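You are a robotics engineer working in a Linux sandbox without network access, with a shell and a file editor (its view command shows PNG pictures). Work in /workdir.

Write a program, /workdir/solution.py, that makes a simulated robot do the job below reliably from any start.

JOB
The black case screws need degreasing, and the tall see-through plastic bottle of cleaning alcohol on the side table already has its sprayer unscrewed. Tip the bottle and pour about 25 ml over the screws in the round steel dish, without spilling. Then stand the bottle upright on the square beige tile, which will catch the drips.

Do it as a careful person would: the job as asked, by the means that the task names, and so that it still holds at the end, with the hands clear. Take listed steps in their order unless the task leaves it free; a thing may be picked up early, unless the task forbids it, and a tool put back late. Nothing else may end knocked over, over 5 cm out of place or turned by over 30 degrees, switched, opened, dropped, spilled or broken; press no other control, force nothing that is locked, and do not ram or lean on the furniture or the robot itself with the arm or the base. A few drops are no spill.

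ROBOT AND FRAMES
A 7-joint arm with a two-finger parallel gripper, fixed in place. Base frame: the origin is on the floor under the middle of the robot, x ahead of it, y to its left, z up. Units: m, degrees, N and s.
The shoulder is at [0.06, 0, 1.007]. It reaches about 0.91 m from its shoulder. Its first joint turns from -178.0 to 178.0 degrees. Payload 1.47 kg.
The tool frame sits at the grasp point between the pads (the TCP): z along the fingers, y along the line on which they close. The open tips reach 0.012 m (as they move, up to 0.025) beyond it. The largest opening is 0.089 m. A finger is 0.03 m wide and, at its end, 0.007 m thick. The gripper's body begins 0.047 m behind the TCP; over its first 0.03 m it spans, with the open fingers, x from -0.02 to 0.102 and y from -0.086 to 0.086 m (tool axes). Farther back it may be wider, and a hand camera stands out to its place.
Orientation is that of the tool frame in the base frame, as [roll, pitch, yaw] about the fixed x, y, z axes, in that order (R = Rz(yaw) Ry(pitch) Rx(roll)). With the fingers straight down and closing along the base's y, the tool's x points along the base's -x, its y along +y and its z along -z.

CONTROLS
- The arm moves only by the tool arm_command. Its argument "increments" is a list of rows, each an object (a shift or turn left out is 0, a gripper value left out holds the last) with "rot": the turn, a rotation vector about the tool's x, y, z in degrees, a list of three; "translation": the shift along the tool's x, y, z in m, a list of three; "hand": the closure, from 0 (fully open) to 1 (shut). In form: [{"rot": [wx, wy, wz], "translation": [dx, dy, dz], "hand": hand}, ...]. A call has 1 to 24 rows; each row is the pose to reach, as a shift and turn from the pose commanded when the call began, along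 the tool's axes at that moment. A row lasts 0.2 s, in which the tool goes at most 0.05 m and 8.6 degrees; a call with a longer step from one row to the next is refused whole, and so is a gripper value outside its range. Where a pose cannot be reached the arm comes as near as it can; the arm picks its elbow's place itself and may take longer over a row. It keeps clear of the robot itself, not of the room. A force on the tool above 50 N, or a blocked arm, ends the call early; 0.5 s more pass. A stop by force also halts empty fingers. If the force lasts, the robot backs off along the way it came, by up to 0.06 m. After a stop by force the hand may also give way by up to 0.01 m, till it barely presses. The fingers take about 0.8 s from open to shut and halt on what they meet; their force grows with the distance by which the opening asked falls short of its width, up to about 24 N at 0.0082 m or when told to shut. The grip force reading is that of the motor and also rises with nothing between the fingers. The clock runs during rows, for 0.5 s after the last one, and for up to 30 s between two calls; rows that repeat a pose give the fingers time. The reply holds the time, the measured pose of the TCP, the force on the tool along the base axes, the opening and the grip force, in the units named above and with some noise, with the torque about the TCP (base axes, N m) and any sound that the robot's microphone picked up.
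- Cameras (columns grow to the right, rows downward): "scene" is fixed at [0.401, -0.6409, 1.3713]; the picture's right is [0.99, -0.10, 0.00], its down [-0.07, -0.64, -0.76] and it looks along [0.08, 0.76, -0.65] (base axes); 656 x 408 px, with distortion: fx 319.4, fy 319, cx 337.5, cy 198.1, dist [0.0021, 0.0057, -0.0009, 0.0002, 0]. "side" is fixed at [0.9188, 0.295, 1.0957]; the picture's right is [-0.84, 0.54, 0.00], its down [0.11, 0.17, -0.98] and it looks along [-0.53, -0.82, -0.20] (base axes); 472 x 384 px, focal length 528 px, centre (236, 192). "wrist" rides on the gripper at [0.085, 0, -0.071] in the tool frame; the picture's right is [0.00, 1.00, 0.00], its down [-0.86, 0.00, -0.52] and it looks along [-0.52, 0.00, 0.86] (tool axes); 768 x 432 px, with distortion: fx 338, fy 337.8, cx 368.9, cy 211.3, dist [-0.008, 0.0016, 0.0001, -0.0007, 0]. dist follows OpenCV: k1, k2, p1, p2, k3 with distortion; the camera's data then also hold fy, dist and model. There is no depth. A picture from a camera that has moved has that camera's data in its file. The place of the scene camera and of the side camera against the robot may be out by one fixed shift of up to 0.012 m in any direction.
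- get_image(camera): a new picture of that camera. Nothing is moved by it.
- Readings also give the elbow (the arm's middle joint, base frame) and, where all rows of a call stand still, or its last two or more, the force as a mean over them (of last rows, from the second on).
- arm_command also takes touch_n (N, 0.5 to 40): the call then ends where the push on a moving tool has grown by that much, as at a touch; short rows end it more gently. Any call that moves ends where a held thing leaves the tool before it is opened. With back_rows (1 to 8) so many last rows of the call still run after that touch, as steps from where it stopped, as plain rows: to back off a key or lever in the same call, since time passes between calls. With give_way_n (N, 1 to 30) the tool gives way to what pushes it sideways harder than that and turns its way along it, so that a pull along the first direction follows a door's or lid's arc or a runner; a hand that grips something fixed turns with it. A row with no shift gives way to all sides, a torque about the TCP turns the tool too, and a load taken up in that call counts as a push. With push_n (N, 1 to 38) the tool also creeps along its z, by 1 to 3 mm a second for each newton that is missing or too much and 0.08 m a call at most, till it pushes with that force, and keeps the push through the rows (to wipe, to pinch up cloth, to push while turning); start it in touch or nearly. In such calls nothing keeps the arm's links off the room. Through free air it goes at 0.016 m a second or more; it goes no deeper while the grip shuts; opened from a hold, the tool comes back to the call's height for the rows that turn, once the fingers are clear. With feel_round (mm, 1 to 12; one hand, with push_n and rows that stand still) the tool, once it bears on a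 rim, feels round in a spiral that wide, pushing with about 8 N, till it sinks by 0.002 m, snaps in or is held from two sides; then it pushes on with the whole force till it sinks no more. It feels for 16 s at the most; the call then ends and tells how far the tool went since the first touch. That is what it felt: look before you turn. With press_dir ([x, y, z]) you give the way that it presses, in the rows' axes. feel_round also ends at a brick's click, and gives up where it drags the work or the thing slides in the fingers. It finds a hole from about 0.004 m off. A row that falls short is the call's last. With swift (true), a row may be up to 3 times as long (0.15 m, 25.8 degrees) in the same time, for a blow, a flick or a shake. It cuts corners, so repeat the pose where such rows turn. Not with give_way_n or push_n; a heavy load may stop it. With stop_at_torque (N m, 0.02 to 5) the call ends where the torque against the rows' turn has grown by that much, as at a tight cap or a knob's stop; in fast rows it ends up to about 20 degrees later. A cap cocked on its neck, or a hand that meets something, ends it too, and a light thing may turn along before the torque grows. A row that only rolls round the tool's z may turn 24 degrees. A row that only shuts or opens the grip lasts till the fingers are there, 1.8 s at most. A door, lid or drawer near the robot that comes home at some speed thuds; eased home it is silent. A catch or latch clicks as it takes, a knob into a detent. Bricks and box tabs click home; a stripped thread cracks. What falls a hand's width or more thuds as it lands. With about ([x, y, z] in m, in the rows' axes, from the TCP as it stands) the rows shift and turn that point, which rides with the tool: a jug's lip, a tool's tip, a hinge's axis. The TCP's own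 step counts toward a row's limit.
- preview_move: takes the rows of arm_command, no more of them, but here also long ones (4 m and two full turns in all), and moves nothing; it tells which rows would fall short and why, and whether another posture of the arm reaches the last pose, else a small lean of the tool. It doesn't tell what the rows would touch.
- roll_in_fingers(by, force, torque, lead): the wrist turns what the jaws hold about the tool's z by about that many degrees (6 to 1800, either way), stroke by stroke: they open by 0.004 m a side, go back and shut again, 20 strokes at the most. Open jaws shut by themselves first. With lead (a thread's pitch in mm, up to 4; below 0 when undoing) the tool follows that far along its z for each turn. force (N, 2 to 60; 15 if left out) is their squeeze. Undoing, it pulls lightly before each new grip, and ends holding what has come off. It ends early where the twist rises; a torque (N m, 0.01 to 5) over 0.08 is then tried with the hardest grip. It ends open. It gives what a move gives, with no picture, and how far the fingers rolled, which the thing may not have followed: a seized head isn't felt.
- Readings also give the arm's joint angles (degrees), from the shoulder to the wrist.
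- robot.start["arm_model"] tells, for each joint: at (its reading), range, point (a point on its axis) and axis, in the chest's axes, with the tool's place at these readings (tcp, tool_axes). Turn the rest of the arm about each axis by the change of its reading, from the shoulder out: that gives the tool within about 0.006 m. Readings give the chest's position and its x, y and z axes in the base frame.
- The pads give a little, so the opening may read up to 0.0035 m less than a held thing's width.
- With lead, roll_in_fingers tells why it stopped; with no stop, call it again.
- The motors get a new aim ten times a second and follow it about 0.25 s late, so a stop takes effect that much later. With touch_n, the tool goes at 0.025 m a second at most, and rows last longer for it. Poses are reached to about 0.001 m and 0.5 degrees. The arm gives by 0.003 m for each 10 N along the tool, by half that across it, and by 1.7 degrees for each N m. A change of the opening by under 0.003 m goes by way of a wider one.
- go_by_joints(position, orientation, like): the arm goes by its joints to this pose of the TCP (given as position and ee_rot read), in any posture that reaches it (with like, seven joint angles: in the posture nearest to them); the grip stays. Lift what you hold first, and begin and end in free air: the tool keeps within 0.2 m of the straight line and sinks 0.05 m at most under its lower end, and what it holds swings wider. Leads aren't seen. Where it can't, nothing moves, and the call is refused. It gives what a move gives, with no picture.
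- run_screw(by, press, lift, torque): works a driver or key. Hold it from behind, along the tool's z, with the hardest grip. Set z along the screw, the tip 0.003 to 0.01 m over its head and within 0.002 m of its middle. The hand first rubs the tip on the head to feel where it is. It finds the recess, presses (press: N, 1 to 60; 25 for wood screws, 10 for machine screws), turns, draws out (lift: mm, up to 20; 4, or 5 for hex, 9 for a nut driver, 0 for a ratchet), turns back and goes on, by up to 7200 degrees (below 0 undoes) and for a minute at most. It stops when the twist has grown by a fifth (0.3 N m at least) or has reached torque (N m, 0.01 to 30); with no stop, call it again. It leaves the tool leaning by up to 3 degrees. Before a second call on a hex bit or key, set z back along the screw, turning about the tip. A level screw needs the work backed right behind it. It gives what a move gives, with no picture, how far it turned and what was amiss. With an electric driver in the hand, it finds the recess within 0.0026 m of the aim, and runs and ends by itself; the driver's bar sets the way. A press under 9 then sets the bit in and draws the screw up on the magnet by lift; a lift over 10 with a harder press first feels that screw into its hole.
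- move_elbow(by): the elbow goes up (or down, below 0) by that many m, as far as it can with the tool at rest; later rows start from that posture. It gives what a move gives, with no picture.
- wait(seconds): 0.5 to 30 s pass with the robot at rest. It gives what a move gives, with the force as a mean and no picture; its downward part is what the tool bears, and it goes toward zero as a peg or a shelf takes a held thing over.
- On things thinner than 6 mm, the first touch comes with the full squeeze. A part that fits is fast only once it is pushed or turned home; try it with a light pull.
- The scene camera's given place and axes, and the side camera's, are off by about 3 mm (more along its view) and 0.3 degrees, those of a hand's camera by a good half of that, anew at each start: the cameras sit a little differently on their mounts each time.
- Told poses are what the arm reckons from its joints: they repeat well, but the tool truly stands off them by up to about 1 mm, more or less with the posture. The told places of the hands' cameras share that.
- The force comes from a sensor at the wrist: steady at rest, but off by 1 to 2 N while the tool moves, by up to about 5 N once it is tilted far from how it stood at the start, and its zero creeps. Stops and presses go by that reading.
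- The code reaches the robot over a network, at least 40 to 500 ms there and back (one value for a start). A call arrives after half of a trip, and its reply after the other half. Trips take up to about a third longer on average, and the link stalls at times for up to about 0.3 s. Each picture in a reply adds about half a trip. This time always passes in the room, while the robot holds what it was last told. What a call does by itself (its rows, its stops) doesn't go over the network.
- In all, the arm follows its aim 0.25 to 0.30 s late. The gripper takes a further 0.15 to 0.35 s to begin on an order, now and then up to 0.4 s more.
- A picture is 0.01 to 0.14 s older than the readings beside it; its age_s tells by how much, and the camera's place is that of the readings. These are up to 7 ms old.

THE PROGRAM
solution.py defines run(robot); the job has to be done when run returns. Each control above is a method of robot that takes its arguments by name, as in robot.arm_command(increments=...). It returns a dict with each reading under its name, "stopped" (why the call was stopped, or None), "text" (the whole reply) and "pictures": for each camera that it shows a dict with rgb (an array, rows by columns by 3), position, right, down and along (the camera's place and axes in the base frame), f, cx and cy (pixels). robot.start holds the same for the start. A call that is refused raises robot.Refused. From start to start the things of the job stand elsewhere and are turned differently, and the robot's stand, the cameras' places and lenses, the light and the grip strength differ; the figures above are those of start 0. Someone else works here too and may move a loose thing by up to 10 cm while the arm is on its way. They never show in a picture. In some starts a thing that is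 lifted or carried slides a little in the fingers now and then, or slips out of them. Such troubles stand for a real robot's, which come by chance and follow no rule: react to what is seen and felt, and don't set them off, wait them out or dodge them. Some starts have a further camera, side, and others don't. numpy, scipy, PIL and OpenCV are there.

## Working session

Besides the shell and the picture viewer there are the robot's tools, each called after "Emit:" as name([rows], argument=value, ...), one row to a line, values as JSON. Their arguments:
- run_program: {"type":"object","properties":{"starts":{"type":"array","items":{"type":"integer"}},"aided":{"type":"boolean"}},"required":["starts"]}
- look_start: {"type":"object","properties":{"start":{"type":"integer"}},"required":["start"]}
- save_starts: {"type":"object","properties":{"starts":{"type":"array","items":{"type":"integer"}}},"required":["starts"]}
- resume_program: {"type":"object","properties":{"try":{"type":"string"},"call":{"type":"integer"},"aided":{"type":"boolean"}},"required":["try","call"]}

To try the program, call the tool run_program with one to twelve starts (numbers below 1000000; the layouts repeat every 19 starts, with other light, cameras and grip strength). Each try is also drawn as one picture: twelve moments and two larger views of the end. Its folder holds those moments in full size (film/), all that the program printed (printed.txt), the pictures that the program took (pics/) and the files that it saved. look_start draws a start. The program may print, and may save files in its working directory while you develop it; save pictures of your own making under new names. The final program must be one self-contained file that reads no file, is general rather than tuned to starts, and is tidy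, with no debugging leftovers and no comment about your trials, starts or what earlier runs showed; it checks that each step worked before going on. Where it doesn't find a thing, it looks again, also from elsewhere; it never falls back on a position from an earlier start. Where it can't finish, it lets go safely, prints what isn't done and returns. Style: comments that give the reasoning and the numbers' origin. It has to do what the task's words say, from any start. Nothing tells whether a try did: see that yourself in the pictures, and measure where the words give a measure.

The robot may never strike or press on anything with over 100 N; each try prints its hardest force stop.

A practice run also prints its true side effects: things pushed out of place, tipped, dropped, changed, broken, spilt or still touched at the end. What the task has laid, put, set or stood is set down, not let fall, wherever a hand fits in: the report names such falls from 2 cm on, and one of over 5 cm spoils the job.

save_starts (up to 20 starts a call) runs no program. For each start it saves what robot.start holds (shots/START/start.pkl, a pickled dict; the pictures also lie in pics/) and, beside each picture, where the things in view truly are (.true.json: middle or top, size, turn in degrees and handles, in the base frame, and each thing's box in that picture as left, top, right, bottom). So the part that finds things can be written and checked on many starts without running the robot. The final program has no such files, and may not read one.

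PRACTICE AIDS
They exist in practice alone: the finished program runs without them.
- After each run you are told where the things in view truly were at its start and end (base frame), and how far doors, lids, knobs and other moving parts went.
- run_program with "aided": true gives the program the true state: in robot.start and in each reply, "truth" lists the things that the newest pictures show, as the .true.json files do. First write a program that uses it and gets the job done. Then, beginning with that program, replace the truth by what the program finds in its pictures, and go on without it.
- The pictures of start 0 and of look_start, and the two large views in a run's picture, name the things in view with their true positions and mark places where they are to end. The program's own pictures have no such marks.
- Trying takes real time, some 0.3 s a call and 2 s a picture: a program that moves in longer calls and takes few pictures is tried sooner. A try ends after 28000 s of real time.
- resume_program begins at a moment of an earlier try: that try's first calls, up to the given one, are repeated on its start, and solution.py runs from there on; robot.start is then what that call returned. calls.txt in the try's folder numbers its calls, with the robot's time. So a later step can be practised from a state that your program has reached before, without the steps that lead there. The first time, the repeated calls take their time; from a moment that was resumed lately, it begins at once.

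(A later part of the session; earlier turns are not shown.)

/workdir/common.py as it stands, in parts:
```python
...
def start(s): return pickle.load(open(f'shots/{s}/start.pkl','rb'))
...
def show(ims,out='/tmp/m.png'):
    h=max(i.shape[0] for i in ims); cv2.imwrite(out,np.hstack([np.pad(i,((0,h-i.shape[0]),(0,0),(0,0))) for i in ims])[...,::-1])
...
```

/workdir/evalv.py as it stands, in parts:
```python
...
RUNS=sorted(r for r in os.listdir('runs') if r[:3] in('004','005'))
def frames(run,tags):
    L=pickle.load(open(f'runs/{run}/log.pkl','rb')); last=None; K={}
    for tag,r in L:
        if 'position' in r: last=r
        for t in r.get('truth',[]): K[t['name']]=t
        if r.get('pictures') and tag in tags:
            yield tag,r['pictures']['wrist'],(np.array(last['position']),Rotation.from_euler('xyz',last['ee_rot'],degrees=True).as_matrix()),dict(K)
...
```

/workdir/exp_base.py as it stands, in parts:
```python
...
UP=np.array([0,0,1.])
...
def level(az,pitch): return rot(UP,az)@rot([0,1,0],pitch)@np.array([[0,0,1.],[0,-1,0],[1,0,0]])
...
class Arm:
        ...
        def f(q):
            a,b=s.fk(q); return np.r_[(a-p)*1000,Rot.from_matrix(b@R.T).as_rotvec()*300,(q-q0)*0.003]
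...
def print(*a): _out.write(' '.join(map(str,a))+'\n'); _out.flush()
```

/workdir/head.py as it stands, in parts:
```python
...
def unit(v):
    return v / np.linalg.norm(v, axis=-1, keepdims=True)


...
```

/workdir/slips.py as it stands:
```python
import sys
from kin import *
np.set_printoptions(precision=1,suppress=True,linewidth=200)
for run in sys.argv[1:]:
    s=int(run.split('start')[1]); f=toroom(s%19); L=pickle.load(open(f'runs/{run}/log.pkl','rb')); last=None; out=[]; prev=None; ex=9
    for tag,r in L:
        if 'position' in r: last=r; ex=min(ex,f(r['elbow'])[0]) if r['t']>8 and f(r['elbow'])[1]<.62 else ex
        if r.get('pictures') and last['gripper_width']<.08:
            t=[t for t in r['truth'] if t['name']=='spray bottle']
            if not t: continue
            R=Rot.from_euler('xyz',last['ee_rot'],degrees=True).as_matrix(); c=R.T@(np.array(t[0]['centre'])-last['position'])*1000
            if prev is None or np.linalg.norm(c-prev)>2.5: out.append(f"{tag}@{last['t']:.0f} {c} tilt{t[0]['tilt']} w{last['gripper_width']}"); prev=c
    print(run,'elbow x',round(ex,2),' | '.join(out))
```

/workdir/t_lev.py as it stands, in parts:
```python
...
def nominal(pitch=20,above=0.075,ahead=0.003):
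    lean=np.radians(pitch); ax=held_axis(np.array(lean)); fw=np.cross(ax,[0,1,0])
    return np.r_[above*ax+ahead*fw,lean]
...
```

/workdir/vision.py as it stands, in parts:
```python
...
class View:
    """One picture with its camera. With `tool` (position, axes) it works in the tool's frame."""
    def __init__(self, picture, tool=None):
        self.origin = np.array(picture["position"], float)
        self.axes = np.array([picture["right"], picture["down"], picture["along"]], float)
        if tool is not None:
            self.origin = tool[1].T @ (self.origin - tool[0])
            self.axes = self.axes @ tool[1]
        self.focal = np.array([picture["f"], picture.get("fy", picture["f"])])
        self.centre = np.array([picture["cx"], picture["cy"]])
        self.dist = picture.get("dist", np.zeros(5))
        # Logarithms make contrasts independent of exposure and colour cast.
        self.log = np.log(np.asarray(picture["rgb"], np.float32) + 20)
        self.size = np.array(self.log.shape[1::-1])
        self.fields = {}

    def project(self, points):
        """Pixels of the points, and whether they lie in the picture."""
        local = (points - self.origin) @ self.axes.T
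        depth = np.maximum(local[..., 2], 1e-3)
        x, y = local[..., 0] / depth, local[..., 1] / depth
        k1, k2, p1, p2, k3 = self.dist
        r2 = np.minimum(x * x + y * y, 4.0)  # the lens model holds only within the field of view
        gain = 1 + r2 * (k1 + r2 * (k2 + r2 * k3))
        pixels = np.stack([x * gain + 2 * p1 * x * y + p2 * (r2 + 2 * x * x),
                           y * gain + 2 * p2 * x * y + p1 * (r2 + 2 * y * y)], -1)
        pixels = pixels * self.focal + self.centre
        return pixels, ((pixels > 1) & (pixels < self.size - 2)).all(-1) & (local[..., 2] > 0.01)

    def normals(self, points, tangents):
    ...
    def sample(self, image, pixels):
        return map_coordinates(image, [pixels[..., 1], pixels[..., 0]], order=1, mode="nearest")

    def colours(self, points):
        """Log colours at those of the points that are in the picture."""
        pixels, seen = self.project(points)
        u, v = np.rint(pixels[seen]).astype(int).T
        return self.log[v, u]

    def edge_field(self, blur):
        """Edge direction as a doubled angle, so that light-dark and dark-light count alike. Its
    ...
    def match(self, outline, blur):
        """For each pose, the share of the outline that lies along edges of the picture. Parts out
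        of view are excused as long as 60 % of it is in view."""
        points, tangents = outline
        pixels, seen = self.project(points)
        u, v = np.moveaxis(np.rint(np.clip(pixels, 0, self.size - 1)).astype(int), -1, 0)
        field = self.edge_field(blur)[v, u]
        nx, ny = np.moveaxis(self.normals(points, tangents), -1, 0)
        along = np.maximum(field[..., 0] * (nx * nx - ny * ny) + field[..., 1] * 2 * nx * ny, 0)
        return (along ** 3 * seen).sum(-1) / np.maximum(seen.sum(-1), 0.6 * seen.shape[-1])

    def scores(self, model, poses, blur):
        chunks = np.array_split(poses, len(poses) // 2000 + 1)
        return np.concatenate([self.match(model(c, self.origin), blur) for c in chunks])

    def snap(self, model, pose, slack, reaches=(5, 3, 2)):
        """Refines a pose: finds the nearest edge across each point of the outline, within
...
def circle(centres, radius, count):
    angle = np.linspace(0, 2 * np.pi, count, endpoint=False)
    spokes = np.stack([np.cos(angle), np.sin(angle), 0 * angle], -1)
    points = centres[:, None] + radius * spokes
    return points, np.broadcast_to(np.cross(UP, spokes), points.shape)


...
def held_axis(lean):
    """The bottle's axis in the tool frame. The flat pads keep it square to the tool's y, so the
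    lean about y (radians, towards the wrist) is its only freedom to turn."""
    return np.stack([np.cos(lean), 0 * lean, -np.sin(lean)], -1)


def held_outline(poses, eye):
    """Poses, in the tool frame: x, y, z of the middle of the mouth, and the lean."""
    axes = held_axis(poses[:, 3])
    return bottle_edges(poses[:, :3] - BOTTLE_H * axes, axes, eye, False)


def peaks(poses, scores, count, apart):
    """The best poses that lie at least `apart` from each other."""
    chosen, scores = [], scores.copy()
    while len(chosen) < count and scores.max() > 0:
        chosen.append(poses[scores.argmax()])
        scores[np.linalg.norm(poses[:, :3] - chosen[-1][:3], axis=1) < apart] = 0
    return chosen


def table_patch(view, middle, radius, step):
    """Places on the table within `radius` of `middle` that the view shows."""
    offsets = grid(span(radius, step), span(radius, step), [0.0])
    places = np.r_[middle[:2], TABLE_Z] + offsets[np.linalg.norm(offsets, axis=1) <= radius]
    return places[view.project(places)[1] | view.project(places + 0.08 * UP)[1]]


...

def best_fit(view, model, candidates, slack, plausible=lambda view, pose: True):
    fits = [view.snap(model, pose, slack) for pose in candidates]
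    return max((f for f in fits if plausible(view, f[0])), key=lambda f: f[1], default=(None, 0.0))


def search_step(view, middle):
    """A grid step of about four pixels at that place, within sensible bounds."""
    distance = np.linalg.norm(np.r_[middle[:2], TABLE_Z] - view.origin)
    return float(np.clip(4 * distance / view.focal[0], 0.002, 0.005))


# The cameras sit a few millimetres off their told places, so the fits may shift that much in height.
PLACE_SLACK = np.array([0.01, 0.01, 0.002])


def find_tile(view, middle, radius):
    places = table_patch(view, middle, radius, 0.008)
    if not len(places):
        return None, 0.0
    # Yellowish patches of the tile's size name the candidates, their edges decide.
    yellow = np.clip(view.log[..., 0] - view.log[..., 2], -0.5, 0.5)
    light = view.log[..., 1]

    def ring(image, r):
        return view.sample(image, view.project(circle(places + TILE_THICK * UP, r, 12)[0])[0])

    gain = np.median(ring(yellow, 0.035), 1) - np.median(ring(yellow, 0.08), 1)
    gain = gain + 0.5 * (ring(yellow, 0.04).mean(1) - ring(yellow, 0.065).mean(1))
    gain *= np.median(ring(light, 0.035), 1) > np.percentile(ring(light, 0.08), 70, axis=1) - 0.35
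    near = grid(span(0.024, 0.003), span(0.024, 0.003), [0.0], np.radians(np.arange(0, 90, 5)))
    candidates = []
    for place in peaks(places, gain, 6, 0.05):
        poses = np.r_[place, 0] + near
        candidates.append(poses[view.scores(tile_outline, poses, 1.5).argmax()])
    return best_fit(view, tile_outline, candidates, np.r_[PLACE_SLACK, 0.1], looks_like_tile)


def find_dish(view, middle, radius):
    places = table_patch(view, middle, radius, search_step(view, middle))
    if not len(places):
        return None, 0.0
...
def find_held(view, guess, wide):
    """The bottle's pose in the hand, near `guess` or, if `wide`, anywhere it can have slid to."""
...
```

```bash
cd /workdir && python3 slips.py $(ls runs | grep -E '^00[45]') | cut -c1-420; for r in 005_start1 005_start6; do grep -v "^##" runs/$r/notes.txt | sed -n 8,13p | cut -c1-190; done
```

```text
004_start10 elbow x -0.11 gripped@17 [-7.9 -0.5  6.7] tilt0 w0.0661 | t70@28 [-28.4   0.6  18.6] tilt64 w0.0661 | tile@92 [-33.8  -0.5  18.1] tilt11 w0.0648 | above@95 [-34.6   0.1  10.9] tilt0 w0.0648
004_start4 elbow x -0.1 gripped@25 [-11.    0.2   6. ] tilt0 w0.0657 | level@65 [-14.8   0.2   7.7] tilt3 w0.0647 | tile@107 [-16.7   0.5   9.4] tilt7 w0.0647
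004_start7 elbow x -0.03 gripped@21 [-8.2  0.4  6.4] tilt0 w0.0648
005_start1 elbow x -0.11 gripped@24 [-7.3 -0.1  7.4] tilt0 w0.0661 | level@31 [-46.4  -0.2  22.5] tilt0 w0.0655 | t70@37 [-11.4  69.7  54.6] tilt90 w0.0
005_start11 elbow x -0.09 gripped@21 [-7.6 -0.1  6.7] tilt0 w0.0652 | tile@98 [-14.4  -0.1   6.1] tilt2 w0.0648
005_start12 elbow x -0.11 gripped@19 [-6.9  0.6  7.1] tilt0 w0.066
005_start13 elbow x -0.05 gripped@20 [-8.2 -0.2  6.3] tilt0 w0.0657 | above@104 [-15.    0.3   7.1] tilt2 w0.0648
005_start2 elbow x -0.08 gripped@22 [-7.5 -0.   5.7] tilt0 w0.0653
005_start3 elbow x -0.03 gripped@22 [-8.5 -0.   8. ] tilt0 w0.0649
005_start5 elbow x -0.12 gripped@22 [-7.4 -1.1  6.9] tilt0 w0.0659 | t70@34 [-5.5  0.9  6.7] tilt69 w0.0659 | level@105 [-17.2  -0.6   8. ] tilt11 w0.0646 | tile@108 [-19.8  -0.8   8.6] tilt11 w0.0646
005_start6 elbow x -0.08 gripped@17 [-9.6  0.   7.5] tilt0 w0.0653 | level@22 [-55.7   0.3  28.7] tilt0 w0.0653 | t70@28 [-45.5   4.2  45.1] tilt53 w0.0653 | t87@32 [-39.8   5.1  52.2] tilt64 w0.0653 | t70b@46 [-42.8   4.5  49.3] tilt51 w0.0653 | level@54 [-53.7   3.9  37. ] tilt10 w0.0647 | t70@64 [-41.3   3.6  51.3] tilt51 w0.0647 | t87@67 [-39.    4.2  54.1] tilt64 w0.0647 | pour@70 [-35.9   3.6  55.6] tilt66 w0.0
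005_start8 elbow x -0.09 gripped@19 [-9.  -0.4  7.1] tilt0 w0.0651
005_start9 elbow x -0.05 gripped@18 [-8.1 -0.1  6.2] tilt0 w0.0651 | t70@29 [-11.3   0.4   7.1] tilt67 w0.0649 | level@56 [-16.3  -0.4   8.1] tilt7 w0.0649 | t70@66 [-26.2  -0.4  11.8] tilt65 w0.0649
grip t 24.2 [0.6385, -0.4593, 0.8744] [179.4, -69.9, -38.1] F [0.4, -0.3, 0.5] M [0.07, 0.06, 0.01] w 0.0661 27.9 [-51.5, 51.1, 19.4, 103.3, 7.0, -43.5, -19.5]  []
move t 27.6 [0.639, -0.4589, 0.9244] [179.5, -69.8, -38.1] F [0.6, -0.1, -1.2] M [0.08, 0.07, 0.05] w 0.0655 27.3 [-51.2, 43.7, 19.1, 105.8, 9.5, -38.8, -19.4]  []
wait t 30.6 [0.639, -0.4589, 0.9243] [179.5, -69.8, -38.1] F [0.5, -0.1, -1.1] M [0.07, 0.08, 0.04] w 0.0655 27.8 [-51.2, 43.7, 19.2, 105.8, 9.5, -38.8, -19.4]  []
tilt t 36.8 [0.5797, -0.2951, 0.9014] [-128.3, -15.4, -126.4] F [-0.3, -0.3, 0.6] M [0.07, 0.02, 0.07] w 0.0 20.6 [-35.6, 26.1, 25.6, 124.0, 63.6, -39.9, 27.1] stopped in row 24: the held th
t: 36.8
position: [0.5797, -0.2951, 0.9014]
grip t 16.9 [0.5692, -0.4584, 0.8766] [180.0, -70.3, -42.3] F [-0.1, 0.5, 2.7] M [0.02, 0.06, -0.02] w 0.0653 21.6 [-53.8, 44.4, 15.5, 116.9, 4.3, -51.0, -13.0]  []
move t 19.6 [0.57, -0.458, 0.9272] [179.7, -70.5, -42.0] F [0.1, 0.8, 3.1] M [-0.05, 0.03, 0.0] w 0.0653 22.1 [-53.7, 36.4, 15.7, 119.4, 6.0, -45.8, -12.5]  []
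wait t 22.2 [0.57, -0.458, 0.9271] [179.7, -70.5, -42.0] F [0.0, 0.8, 3.1] M [-0.06, 0.05, 0.0] w 0.0653 22.0 [-53.7, 36.4, 15.7, 119.4, 6.0, -45.9, -12.6]  []
tilt t 28.5 [0.5495, -0.3592, 0.8958] [-126.4, -8.8, -135.5] F [-0.1, 0.2, 0.1] M [-0.05, 0.14, 0.01] w 0.0653 21.3 [-43.2, 27.1, 24.6, 125.1, 55.8, -38.9, 39.9]  []
tilt t 31.6 [0.5504, -0.3585, 0.8708] [-121.0, 7.5, -135.5] F [0.0, -0.2, 0.3] M [-0.02, 0.05, -0.03] w 0.0653 20.8 [-60.8, 34.3, 34.9, 132.7, 24.7, -47.5, 69.8]  []
tilt t 33.9 [0.5488, -0.3602, 0.8634] [-119.7, 12.3, -135.1] F [-0.1, 0.6, 0.2] M [-0.03, 0.15, -0.05] w 0.0647 21.4 [-65.3, 37.6, 36.9, 133.5, 17.3, -50.2, 75.4]  []
```

```bash
cd /workdir && cat kin.py; python3 - <<'EOF'
import pickle
s=pickle.load(open('/workdir/shots/0/start.pkl','rb'))
print(s.keys()); print(s['arm_model']); print({k:(v if k!='rgb' else v.shape) for k,v in s['pictures']['wrist'].items()})
EOF
```

```text
import numpy as np
from scipy.spatial.transform import Rotation as Rot
from scipy.optimize import least_squares
from common import *
def rot(axis,deg): return Rot.from_rotvec(np.radians(deg)*np.array(axis,float)/np.linalg.norm(axis)).as_matrix()
class Arm:
    def __init__(s,st):
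        m=st['arm_model']; s.at=np.array(m['at']); s.rng=np.array(m['range']); s.pt=np.array(m['point']); s.ax=np.array(m['axis']); s.tcp=np.array(m['tcp']); s.R=np.array(m['tool_axes']).T; s.ch=np.array(st['chest position'])
    def fk(s,q,all=False):
        R=np.eye(3); t=np.zeros(3); pts=[]
        for i in range(7):
            pts.append(R@s.pt[i]+t+s.ch)
            Ri=rot(s.ax[i],q[i]-s.at[i]); t=R@(s.pt[i]-Ri@s.pt[i])+t; R=R@Ri
        if all: return pts
        return R@s.tcp+t+s.ch,R@s.R
    def ik(s,p,R,q0):
        def f(q):
            a,b=s.fk(q); return np.r_[(a-p)*1000,Rot.from_matrix(b@R.T).as_rotvec()*300,(q-q0)*0.003]
        r=least_squares(f,np.clip(q0,s.rng[:,0]+1,s.rng[:,1]-1),bounds=(s.rng[:,0],s.rng[:,1])); return r.x,np.linalg.norm(r.fun[:6])
def level(az,pitch):
    return rot([0,0,1],az)@rot([0,1,0],pitch)@np.array([[0,0,1.],[0,-1,0],[1,0,0]])
if __name__=='__main__':
    np.set_printoptions(precision=3,suppress=True,linewidth=200)
    for s in (0,4,7,8,15):
        st=start(s); A=Arm(st); t=truth(s); b=np.array(t['spray bottle']['centre']); d=np.array(t['screw dish']['centre'])
        az=np.degrees(np.arctan2(b[1],b[0]-.06))
        for pitch in (10,15,20,25):
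            R=level(az,pitch); p=np.r_[b[:2],.875]-0.003*R[:,2]
            q,e=A.ik(p,R,np.array([az,30,0,80,0,-10,0.])); print(s,pitch,q.round(0),round(e,1),A.fk(q,1)[5][2].round(3))
        for back,z in ((.15,.9),(.25,1.0),(.3,1.1),(.35,1.15)):
            u=np.array([np.cos(np.radians(az)),np.sin(np.radians(az)),0])
            q,e=A.ik(np.r_[b[:2],z]-back*u,level(az,20),np.array([az,0,0,130,0,-30,0.])); print('  view',back,z,q.round(0),round(e,1),A.fk(q,1)[5][2].round(3))
dict_keys(['stopped', 'text', 't', 'position', 'ee_rot', 'wrist_force', 'moment', 'gripper_width', 'gripper_force', 'joint angles', 'elbow', 'chest position', 'chest axes', 'pictures', 'arm_model'])
{'at': [-61.18, -15.23, 0.03, 103.75, -0.01, 91.4, 118.82], 'range': [[-175.0, 175.0], [-116.0, 118.0], [-175.0, 175.0], [-3.0, 181.0], [-175.0, 175.0], [-95.0, 178.0], [-175.0, 175.0]], 'point': [[0.06, 0.0, 0.0], [0.06, 0.0, 0.0], [0.0229, 0.0674, 0.2827], [0.0473, 0.0231, 0.2965], [0.2116, -0.2751, 0.3828], [0.2116, -0.2751, 0.3828], [0.2483, -0.3418, 0.2859]], 'axis': [[0.0, 0.0, 1.0], [0.8762, 0.482, 0.0], [-0.1266, 0.2302, 0.9649], [0.8759, 0.4824, -0.0001], [0.4823, -0.8756, 0.0258], [0.8759, 0.4824, -0.0003], [0.0004, -0.0013, -1.0]], 'slides': [False, False, False, False, False, False, False], 'tcp': [0.2483, -0.342, 0.1361], 'tool_axes': [[-1.0, -0.0004, -0.0004], [-0.0004, 1.0, -0.0013], [0.0004, -0.0013, -1.0]]}
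{'position': array([ 0.1635, -0.3428,  1.2142]), 'right': array([-1.0e-04,  1.0e+00, -2.1e-03]), 'down': array([0.8558, 0.0012, 0.5174]), 'along': array([ 0.5174, -0.0019, -0.8558]), 'f': 338.0, 'cx': 368.9, 'cy': 211.3, 'fy': 337.8, 'dist': array([-0.008 ,  0.0016,  0.0001, -0.0007,  0.    ]), 'model': 'radial', 'age_s': 0.042, 'rgb': (432, 768, 3)}
```

```bash
cd /workdir && cat > t_tilt.py <<'EOF'
from t_lev import *
D=pickle.load(open('/tmp/held.pkl','rb'))
V={'start7':(18.8,23),'start11':(14.5,22.7),'start12':(18,29.5),'start13':(9.7,9.5),'start2':(17.2,18.3),'start3':(18.8,33),'start5':(4.3,8.2),'start8':(8.9,22)}
np.set_printoptions(precision=2)
rows=[]
for run in RUNS:
    if run[4:] not in V: continue
    L=pickle.load(open(f'runs/{run}/log.pkl','rb')); last=None; P=[]; J=[]
    for tag,r in L:
        if 'position' in r: last=r; R=Rotation.from_euler('xyz',r['ee_rot'],degrees=True).as_matrix()
        if tag=='gripped': bx=R.T@UP
        if tag=='pour': P.append(R)
        if tag=='level': J.append(last['joint angles'][2])
        if tag=='## down': dn=(r['wrist_force'],r['position'][2])
    H=[pose for r,k,p,tool,pose in D if r==run]
    for k in(0,1):
        R=P[3*k+1]; l0=np.arctan2(-bx[2],bx[0]); t=lambda a: np.degrees(np.arccos((R@unit(a))[2]))
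        dl=H[2*k][3]-H[0][3]; dl2=H[1 if k==0 else 3][3]-H[0][3]
        rows.append((V[run[4:]][k],t(bx),t(held_axis(l0)),t(held_axis(l0+dl)),t(held_axis(l0+dl)+[0,bx[1],0]),t(held_axis(l0+dl2))))
        print(run,k,np.array(rows[-1]),'moved',(H[2*k][:3]-H[0][:3])*1000,J if k else dn)
A=np.array(rows)
for c in range(1,5):
    p=np.polyfit(A[:,c],A[:,0],1); print(c,p[0],-p[1]/p[0],np.std(A[:,0]-np.polyval(p,A[:,c])),A[:,0]-np.polyval(p,A[:,c]))
EOF
python3 t_tilt.py
```

```text
004_start7 0 [18.8  93.14 93.17 93.17 93.14 93.14] moved [0. 0. 0.] ([0.4, -0.2, 0.0], 0.8829)
004_start7 1 [23.   93.61 93.64 93.62 93.6  93.59] moved [ 0.21  0.11 -0.05] [10.2, 10.0, 10.0, 6.8]
005_start11 0 [14.5  92.99 92.88 92.88 92.99 92.61] moved [0. 0. 0.] ([-0.1, -0.8, 0.4], 0.8894)
005_start11 1 [22.7  93.91 93.79 93.53 93.64 93.57] moved [-0.44  0.21 -0.78] [18.4, 16.4, 16.4, 15.3]
005_start12 0 [18.   93.17 93.05 93.05 93.17 93.07] moved [0. 0. 0.] ([0.3, 0.3, -0.4], 0.8819)
005_start12 1 [29.5  93.99 93.87 93.88 94.   93.96] moved [ 0.33 -0.05  0.22] [19.5, 18.6, 18.6, 16.2]
005_start13 0 [ 9.7  92.42 92.45 92.45 92.42 92.18] moved [0. 0. 0.] ([0.2, -0.1, 0.7], 0.8903)
005_start13 1 [ 9.5  92.72 92.75 92.55 92.52 92.42] moved [-0.59 -0.22 -0.82] [10.5, 10.7, 10.7, 9.1]
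005_start2 0 [17.2  92.97 93.12 93.12 92.97 92.9 ] moved [0. 0. 0.] ([0.6, -0.9, 0.7], 0.8824)
005_start2 1 [18.3  93.35 93.49 93.27 93.13 93.26] moved [-0.15  0.25 -0.95] [14.8, 14.0, 14.0, 11.1]
005_start3 0 [18.8  93.31 93.31 93.31 93.31 93.36] moved [0. 0. 0.] ([2.0, 3.7, 0.6], 0.884)
005_start3 1 [33.   94.32 94.32 94.36 94.36 94.28] moved [-0.08 -0.09  0.31] [15.2, 13.7, 13.7, 12.7]
005_start5 0 [ 4.3  92.03 92.11 92.11 92.03 92.11] moved [0. 0. 0.] ([0.1, -0.1, 0.2], 0.8983)
005_start5 1 [ 8.2  92.72 92.8  92.84 92.75 87.27] moved [ 0.1  -0.21 -0.03] [22.0, 20.2, 20.2, 18.5]
005_start8 0 [ 8.9  92.32 92.12 92.12 92.32 92.17] moved [0. 0. 0.] ([-0.5, 0.0, 0.2], 0.8843)
005_start8 1 [22.   93.35 93.15 93.19 93.4  93.25] moved [-0.11  0.05  0.54] [21.7, 15.1, 15.1, 14.2]
1 12.156724757208774 91.72453601147538 1.9697137465418213 [ 1.56  0.06 -0.94 -3.88  0.44  1.95  1.29 -2.64  2.03 -1.41 -0.5   1.4   0.63 -3.84  1.66  2.19]
2 12.050289113205682 91.6938798539439 2.5884130967726837 [ 0.99 -0.46  0.24 -2.61  1.63  3.23  0.64 -3.26  0.03 -3.37 -0.7   1.31 -0.76 -5.16  3.8   4.44]
3 12.455695006820196 91.70428186016258 2.1580076031241564 [ 0.52 -0.92 -0.11  0.02  1.21  2.36  0.47 -1.06 -0.42 -1.22 -1.22 -0.12 -0.8  -5.93  3.75  3.46]
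4 12.44524370559158 91.72122241306853 1.5107265929696945 [ 1.11 -0.32 -1.34 -1.2  -0.02  1.14  1.05 -0.48  1.63  0.83 -1.    0.12  0.5  -4.61  1.45  1.15]
```

```bash
cd /workdir && cat > t_slip.py <<'EOF'
from t_lev import *
np.set_printoptions(precision=1)
D=pickle.load(open('/tmp/held.pkl','rb'))
for run in RUNS:
    H=[pose for r,k,p,tool,pose in D if r==run]
    if not H: continue
    out=[]; k=-1
    for tag,p,tool,K in frames(run,['level','t70','t87']):
        c=tool[1].T@(np.array(K['spray bottle']['centre'])-tool[0])
        if tag=='level': k+=1; c0=c; continue
        v=View(p,tool); g=H[k]
        p1,s1=v.snap(held_outline,g,HELD_SLACK/30,(2,))
        p2,s2=find_held(v,g,False); p3,s3=find_held(v,g,True)
        out.append(f"T{np.linalg.norm(c-c0)*1000:.0f} {s1:.2f} n{s2:.2f}/{np.linalg.norm(p2[:3]-g[:3])*1000:.1f} w{s3:.2f}/{np.linalg.norm(p3[:3]-g[:3])*1000:.1f}")
    print(run[4:],' | '.join(out))
EOF
time python3 t_slip.py
```

```text
start10 T24 0.04 n0.17/8.2 w0.54/27.7 | T24 0.05 n0.15/7.8 w0.52/27.6 | T1 0.47 n0.64/0.9 w0.63/0.9 | T1 0.42 n0.50/2.0 w0.53/4.2
start4 T1 0.51 n0.51/0.2 w0.52/0.2 | T1 0.23 n0.60/2.3 w0.36/4.7 | T1 0.32 n0.62/1.0 w0.61/1.0 | T1 0.33 n0.39/1.8 w0.49/1.6
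start7 T1 0.38 n0.48/1.0 w0.48/0.9 | T1 0.37 n0.42/1.2 w0.41/1.6 | T1 0.36 n0.45/1.1 w0.48/1.2 | T0 0.24 n0.47/1.6 w0.46/1.6
start11 T1 0.19 n0.42/2.0 w0.42/2.0 | T0 0.24 n0.43/1.7 w0.43/1.7 | T1 0.36 n0.44/0.6 w0.44/0.6 | T1 0.27 n0.40/1.2 w0.41/1.2
start12 T1 0.31 n0.53/0.8 w0.53/0.8 | T1 0.36 n0.55/0.9 w0.56/0.9 | T1 0.48 n0.47/0.7 w0.49/0.9 | T1 0.30 n0.59/1.3 w0.59/1.3
start13 T0 0.18 n0.45/1.2 w0.46/1.2 | T2 0.11 n0.48/2.1 w0.20/17.8 | T1 0.18 n0.42/0.8 w0.42/0.8 | T2 0.24 n0.46/1.2 w0.47/1.2
start2 T1 0.46 n0.49/0.5 w0.49/0.5 | T1 0.33 n0.49/0.7 w0.48/0.7 | T0 0.49 n0.50/0.4 w0.48/0.5 | T1 0.49 n0.48/0.3 w0.50/0.1
start3 T0 0.17 n0.46/1.7 w0.34/1.3 | T1 0.13 n0.48/2.0 w0.23/3.8 | T1 0.18 n0.43/1.3 w0.27/2.5 | T0 0.21 n0.47/1.4 w0.24/1.5
start5 T2 0.16 n0.49/1.2 w0.49/1.1 | T2 0.23 n0.53/1.1 w0.53/1.1 | T1 0.30 n0.44/1.3 w0.46/1.2 | T1 0.15 n0.54/2.2 w0.54/2.2
start8 T1 0.34 n0.48/1.2 w0.48/1.2 | T0 0.41 n0.53/1.0 w0.53/1.0 | T1 0.33 n0.38/4.4 w0.47/1.0 | T1 0.44 n0.46/0.5 w0.46/0.5
start9 T3 0.09 n0.27/5.9 w0.54/11.3 | T3 0.09 n0.33/7.6 w0.45/10.2 | T11 0.09 n0.32/8.1 w0.65/13.1 | T10 0.08 n0.31/8.5 w0.60/11.0
real	1m2.495s
user	1m1.065s
sys	0m1.018s
```

```bash
cd /workdir && cp vision.py vision_old.py && cat > head.py <<'EOF'
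"""Pours about 25 ml from the clear bottle over the screws in the steel dish, then stands the
bottle on the tile.

The wrist camera finds the things, watches how the bottle sits in the fingers, and reads the
liquid's level. The amount is set by how far the bottle is tipped, and checked by that level.
Lengths are in metres, and angles in degrees unless radians are named.
"""
import cv2
import numpy as np
from scipy.ndimage import map_coordinates
from scipy.optimize import least_squares, minimize
from scipy.spatial.transform import Rotation

UP = np.array([0.0, 0.0, 1.0])

# Sizes of the things, measured from pictures of them. Their places are never assumed.
TABLE_Z = 0.78
TILE_SIDE, TILE_THICK = 0.100, 0.008
DISH_RIM_R, DISH_RIM_H = 0.0415, 0.025
DISH_FLOOR_R, DISH_FLOOR_H = 0.027, 0.004
BOTTLE_H, BODY_R, BORE_R = 0.170, 0.033, 0.032
NECK_R, NECK_BORE_R, NECK_FOOT = 0.0125, 0.0113, 0.152
# Corners of the body's outline as (radius, height), from the foot up to the neck.
BODY_PROFILE = np.array([[0.032, 0.0], [BODY_R, 0.004], [BODY_R, 0.129], [0.0303, 0.140],
                         [NECK_R, NECK_FOOT]])
ML_PER_METRE = np.pi * BORE_R ** 2 * 1e6


def unit(v):
    return v / np.linalg.norm(v, axis=-1, keepdims=True)


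def apart(a, b):
    """The level distance between two places."""
    return float(np.linalg.norm(a[:2] - b[:2]))


def turn(axis, degrees):
    return Rotation.from_rotvec(np.radians(degrees) * unit(np.asarray(axis, float))).as_matrix()


def grid(*axes):
    """All combinations of the values given for each parameter, one to a row."""
    return np.stack(np.meshgrid(*axes, indexing="ij"), -1).reshape(-1, len(axes))


def span(half, step):
    n = int(round(half / step))
    return np.arange(-n, n + 1) * step


EOF
python3 - <<'EOF'
s=open('/workdir/vision_old.py').read()
def rep(a,b):
    global s
    assert s.count(a)==1,a
    s=s.replace(a,b)
rep('''        self.fields = {}

    def project(self, points):
        """Pixels of the points, and whether they lie in the picture."""
''','''        self.free = np.zeros(self.log.shape[:2], np.uint8)
        self.free[2:-2, 2:-2] = 1
        self.fields = {}

    def hide(self, points):
        """Marks the part of the picture that a convex body with these corners covers."""
        corners = np.rint(np.clip(self.project(points)[0], -5000, 5000)).astype(np.int32)
        cv2.fillConvexPoly(self.free, cv2.convexHull(corners), 0)

    def nearest(self, pixels):
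        """Row and column indices for the pixels."""
        whole = np.rint(np.clip(pixels, 0, self.size - 1)).astype(int)
        return whole[..., 1], whole[..., 0]

    def project(self, points):
        """Pixels of the points, and whether they can be seen there."""
''')
rep('''        return pixels, ((pixels > 1) & (pixels < self.size - 2)).all(-1) & (local[..., 2] > 0.01)
''','''        return pixels, (self.free[self.nearest(pixels)] > 0) & (local[..., 2] > 0.01)
''')
rep('''        u, v = np.rint(pixels[seen]).astype(int).T
        return self.log[v, u]
''','''        return self.log[self.nearest(pixels[seen])]
''')
rep('''        u, v = np.moveaxis(np.rint(np.clip(pixels, 0, self.size - 1)).astype(int), -1, 0)
        field = self.edge_field(blur)[v, u]
''','''        field = self.edge_field(blur)[self.nearest(pixels)]
''')
rep('''def peaks(poses, scores, count, apart):
    """The best poses that lie at least `apart` from each other."""''','''def peaks(poses, scores, count, spacing):
    """The best poses that lie at least `spacing` from each other."""''')
rep("axis=1) < apart] = 0","axis=1) < spacing] = 0")
i=s.index('def best_fit')
s=s[:i]+'''def best_fit(view, model, candidates, slack, plausible=lambda view, pose: True):
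    fits = [view.snap(model, pose, slack) for pose in candidates]
    return max((f for f in fits if plausible(view, f[0])), key=lambda f: f[1], default=(None, 0.0))


def search_step(view, middle):
    """A grid step of about four pixels at that place, within sensible bounds."""
    distance = np.linalg.norm(np.r_[middle[:2], TABLE_Z] - view.origin)
    return float(np.clip(4 * distance / view.focal[0], 0.002, 0.005))


# The camera sits a few millimetres off its told place, so the fits may shift that much in height.
PLACE_SLACK = np.array([0.01, 0.01, 0.002])


def find_tile(view, middle, radius):
    places = table_patch(view, middle, radius, 0.008)
    if not len(places):
        return None, 0.0
    # Yellowish patches of the tile's size name the candidates, and their edges decide.
    yellow = np.clip(view.log[..., 0] - view.log[..., 2], -0.5, 0.5)
    light = view.log[..., 1]

    def ring(image, r):
        return view.sample(image, view.project(circle(places + TILE_THICK * UP, r, 12)[0])[0])

    gain = np.median(ring(yellow, 0.035), 1) - np.median(ring(yellow, 0.08), 1)
    gain = gain + 0.5 * (ring(yellow, 0.04).mean(1) - ring(yellow, 0.065).mean(1))
    gain *= np.median(ring(light, 0.035), 1) > np.percentile(ring(light, 0.08), 70, axis=1) - 0.35
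    near = grid(span(0.024, 0.003), span(0.024, 0.003), [0.0], np.radians(np.arange(0, 90, 5)))
    candidates = []
    for place in [np.r_[middle[:2], TABLE_Z]] + peaks(places, gain, 6, 0.05):
        poses = np.r_[place, 0] + near
        candidates.append(poses[view.scores(tile_outline, poses, 1.5).argmax()])
    return best_fit(view, tile_outline, candidates, np.r_[PLACE_SLACK, 0.1], looks_like_tile)


def find_dish(view, middle, radius):
    places = table_patch(view, middle, radius, search_step(view, middle))
    if not len(places):
        return None, 0.0
    candidates = peaks(places, view.scores(dish_outline, places, 2.0), 6, 0.012)
    return best_fit(view, dish_outline, candidates, PLACE_SLACK, looks_like_dish)


def find_bottle(view, middle, radius):
    places = table_patch(view, middle, radius, 0.7 * search_step(view, middle))
    # From straight above, the outline shrinks to rings that any round thing would match.
    places = places[np.linalg.norm(places[:, :2] - view.origin[:2], axis=1) > 0.08]
    if not len(places):
        return None, 0.0
    places[:, 2] = middle[2]
    candidates = peaks(places, view.scores(bottle_outline, places, 2.0), 6, 0.008)
    # The bottle is tall enough for its own size to give its distance, so its height is left free.
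    return best_fit(view, bottle_outline, candidates, np.array([0.01, 0.01, 0.006]))


def find_held(view, guess):
    """The bottle's pose in the hand: near `guess`, or else anywhere that it can have slid to."""
    def best(poses, count):
        starts = peaks(poses, view.scores(held_outline, poses, 2.5), count, 0.002)
        slack = np.array([0.003, 0.003, 0.003, 0.05])
        fits = [view.snap(held_outline, pose, slack, (7, 4, 2, 2)) for pose in starts]
        return max(fits, key=lambda f: f[1], default=(guess, 0.0))

    near = best(guess + grid(*[span(0.006, 0.001)] * 3, [0.0]), 3)
    if near[1] > 0.42 and np.linalg.norm(near[0][:3] - guess[:3]) < 0.0025:
        return near
    # It slides down its axis or out of the fingers, and it turns about the pads at the TCP.
    slide, out, lean = grid(np.arange(-0.006, 0.056, 0.0015), np.arange(-0.008, 0.017, 0.0015),
                            np.radians(np.arange(-15, 28, 3))).T
    above, ahead = seat(guess)
    axis = held_axis(guess[3] + lean)
    mouth = (above - slide)[:, None] * axis + (ahead + out)[:, None] * np.cross(axis, [0, 1, 0])
    far = best(np.c_[mouth + [0, guess[1], 0], guess[3] + lean], 5)
    return max(near, far, key=lambda f: f[1])


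def seat(held):
    """How far the mouth stands above the TCP, and the bottle's axis ahead of it."""
    axis = held_axis(held[3])
    return np.array([held[:3] @ axis, held[:3] @ np.cross(axis, [0, 1, 0])])


def read_level(view, foot, axis, from_above):
    """The height of the liquid's surface over the bottle's foot, given as ml of bore, or None.

    The surface shows as a slightly blue disc. From the side, its far edge tells the height. From
    above, a small error of the axis would spoil that, so the disc's place is fitted too, and its
    size in the picture tells the height."""
    smooth = cv2.GaussianBlur(view.log, (0, 0), 1.2)
    redness = 4 * smooth[..., 0] - 1.5 * (smooth[..., 1] + smooth[..., 2])
    ahead = unit((foot - view.origin) * [1, 1, 0])
    angle = np.radians(np.linspace(-1, 1, 100) * (120 if from_above else 60))[:, None]
    spokes = np.cos(angle) * ahead + np.sin(angle) * np.cross(UP, ahead)

    def contrast(discs):
        """Discs: shift in x and y, and height, in mm. Saturation keeps highlights from ruling."""
        centres = foot + (discs[:, 2:] * axis + discs * [1, 1, 0]) / 1000
        rim = centres[:, None] + BORE_R * spokes
        pixels, seen = view.project(rim)
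        outward = 1.2 * unit(view.project(rim + 0.0005 * spokes)[0] - pixels)
        seen &= pixels[..., 1] < view.size[1] - 5
        step = view.sample(redness, pixels + outward) - view.sample(redness, pixels - outward)
        return (np.tanh(step / 0.1) * seen).sum(-1) / np.maximum(seen.sum(-1), 50)

    if from_above:
        discs = grid(span(4, 1), span(4, 1), np.arange(12.0, 80))
        start = discs[contrast(discs).argmax()]
        simplex = start + np.vstack([np.zeros(3), 0.5 * np.eye(3)])
        disc = minimize(lambda d: -contrast(d[None])[0], start, method="Nelder-Mead",
                        options={"xatol": 0.01, "fatol": 1e-5, "initial_simplex": simplex}).x
    else:
        discs = grid([0.0], [0.0], np.arange(12, 80, 0.05))
        disc = discs[contrast(discs).argmax()]
    return disc[2] / 1000 * ML_PER_METRE if contrast(disc[None])[0] > 0.4 else None


'''
open('/workdir/vision.py','w').write(s)
EOF
cat > t_mask.py <<'EOF'
from evalv import *
def hide_hand(view,tool,width,held=None):
    p,R=tool
    for side in (-1,1):
        tip=grid([-0.017,0.017],[width/2-.001,width/2+0.009],[0.014+ (0.089-width)*.35])
        knuckle=grid([-0.022,0.022],[width/2-.001,width/2+0.03],[-0.047])
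        view.hide(p+(np.vstack([tip,knuckle])*[1,side,1])@R.T)
    if held is not None:
        pts=held_outline(held[None],R.T@(view.origin-p))[0][0]
        view.hide(p+pts@R.T)
from t_lev import nominal
ims=[]
for tag,p,tool,K in frames('005_start3',['near','tile']):
    v=View(p); hide_hand(v,tool,.089 if tag=='near' else .066,nominal() if tag=='tile' else None)
    im=p['rgb'].copy(); im[v.free==0,0]=180; ims.append(im)
show(ims)
EOF
python3 t_mask.py
```

```text
(no output)
```

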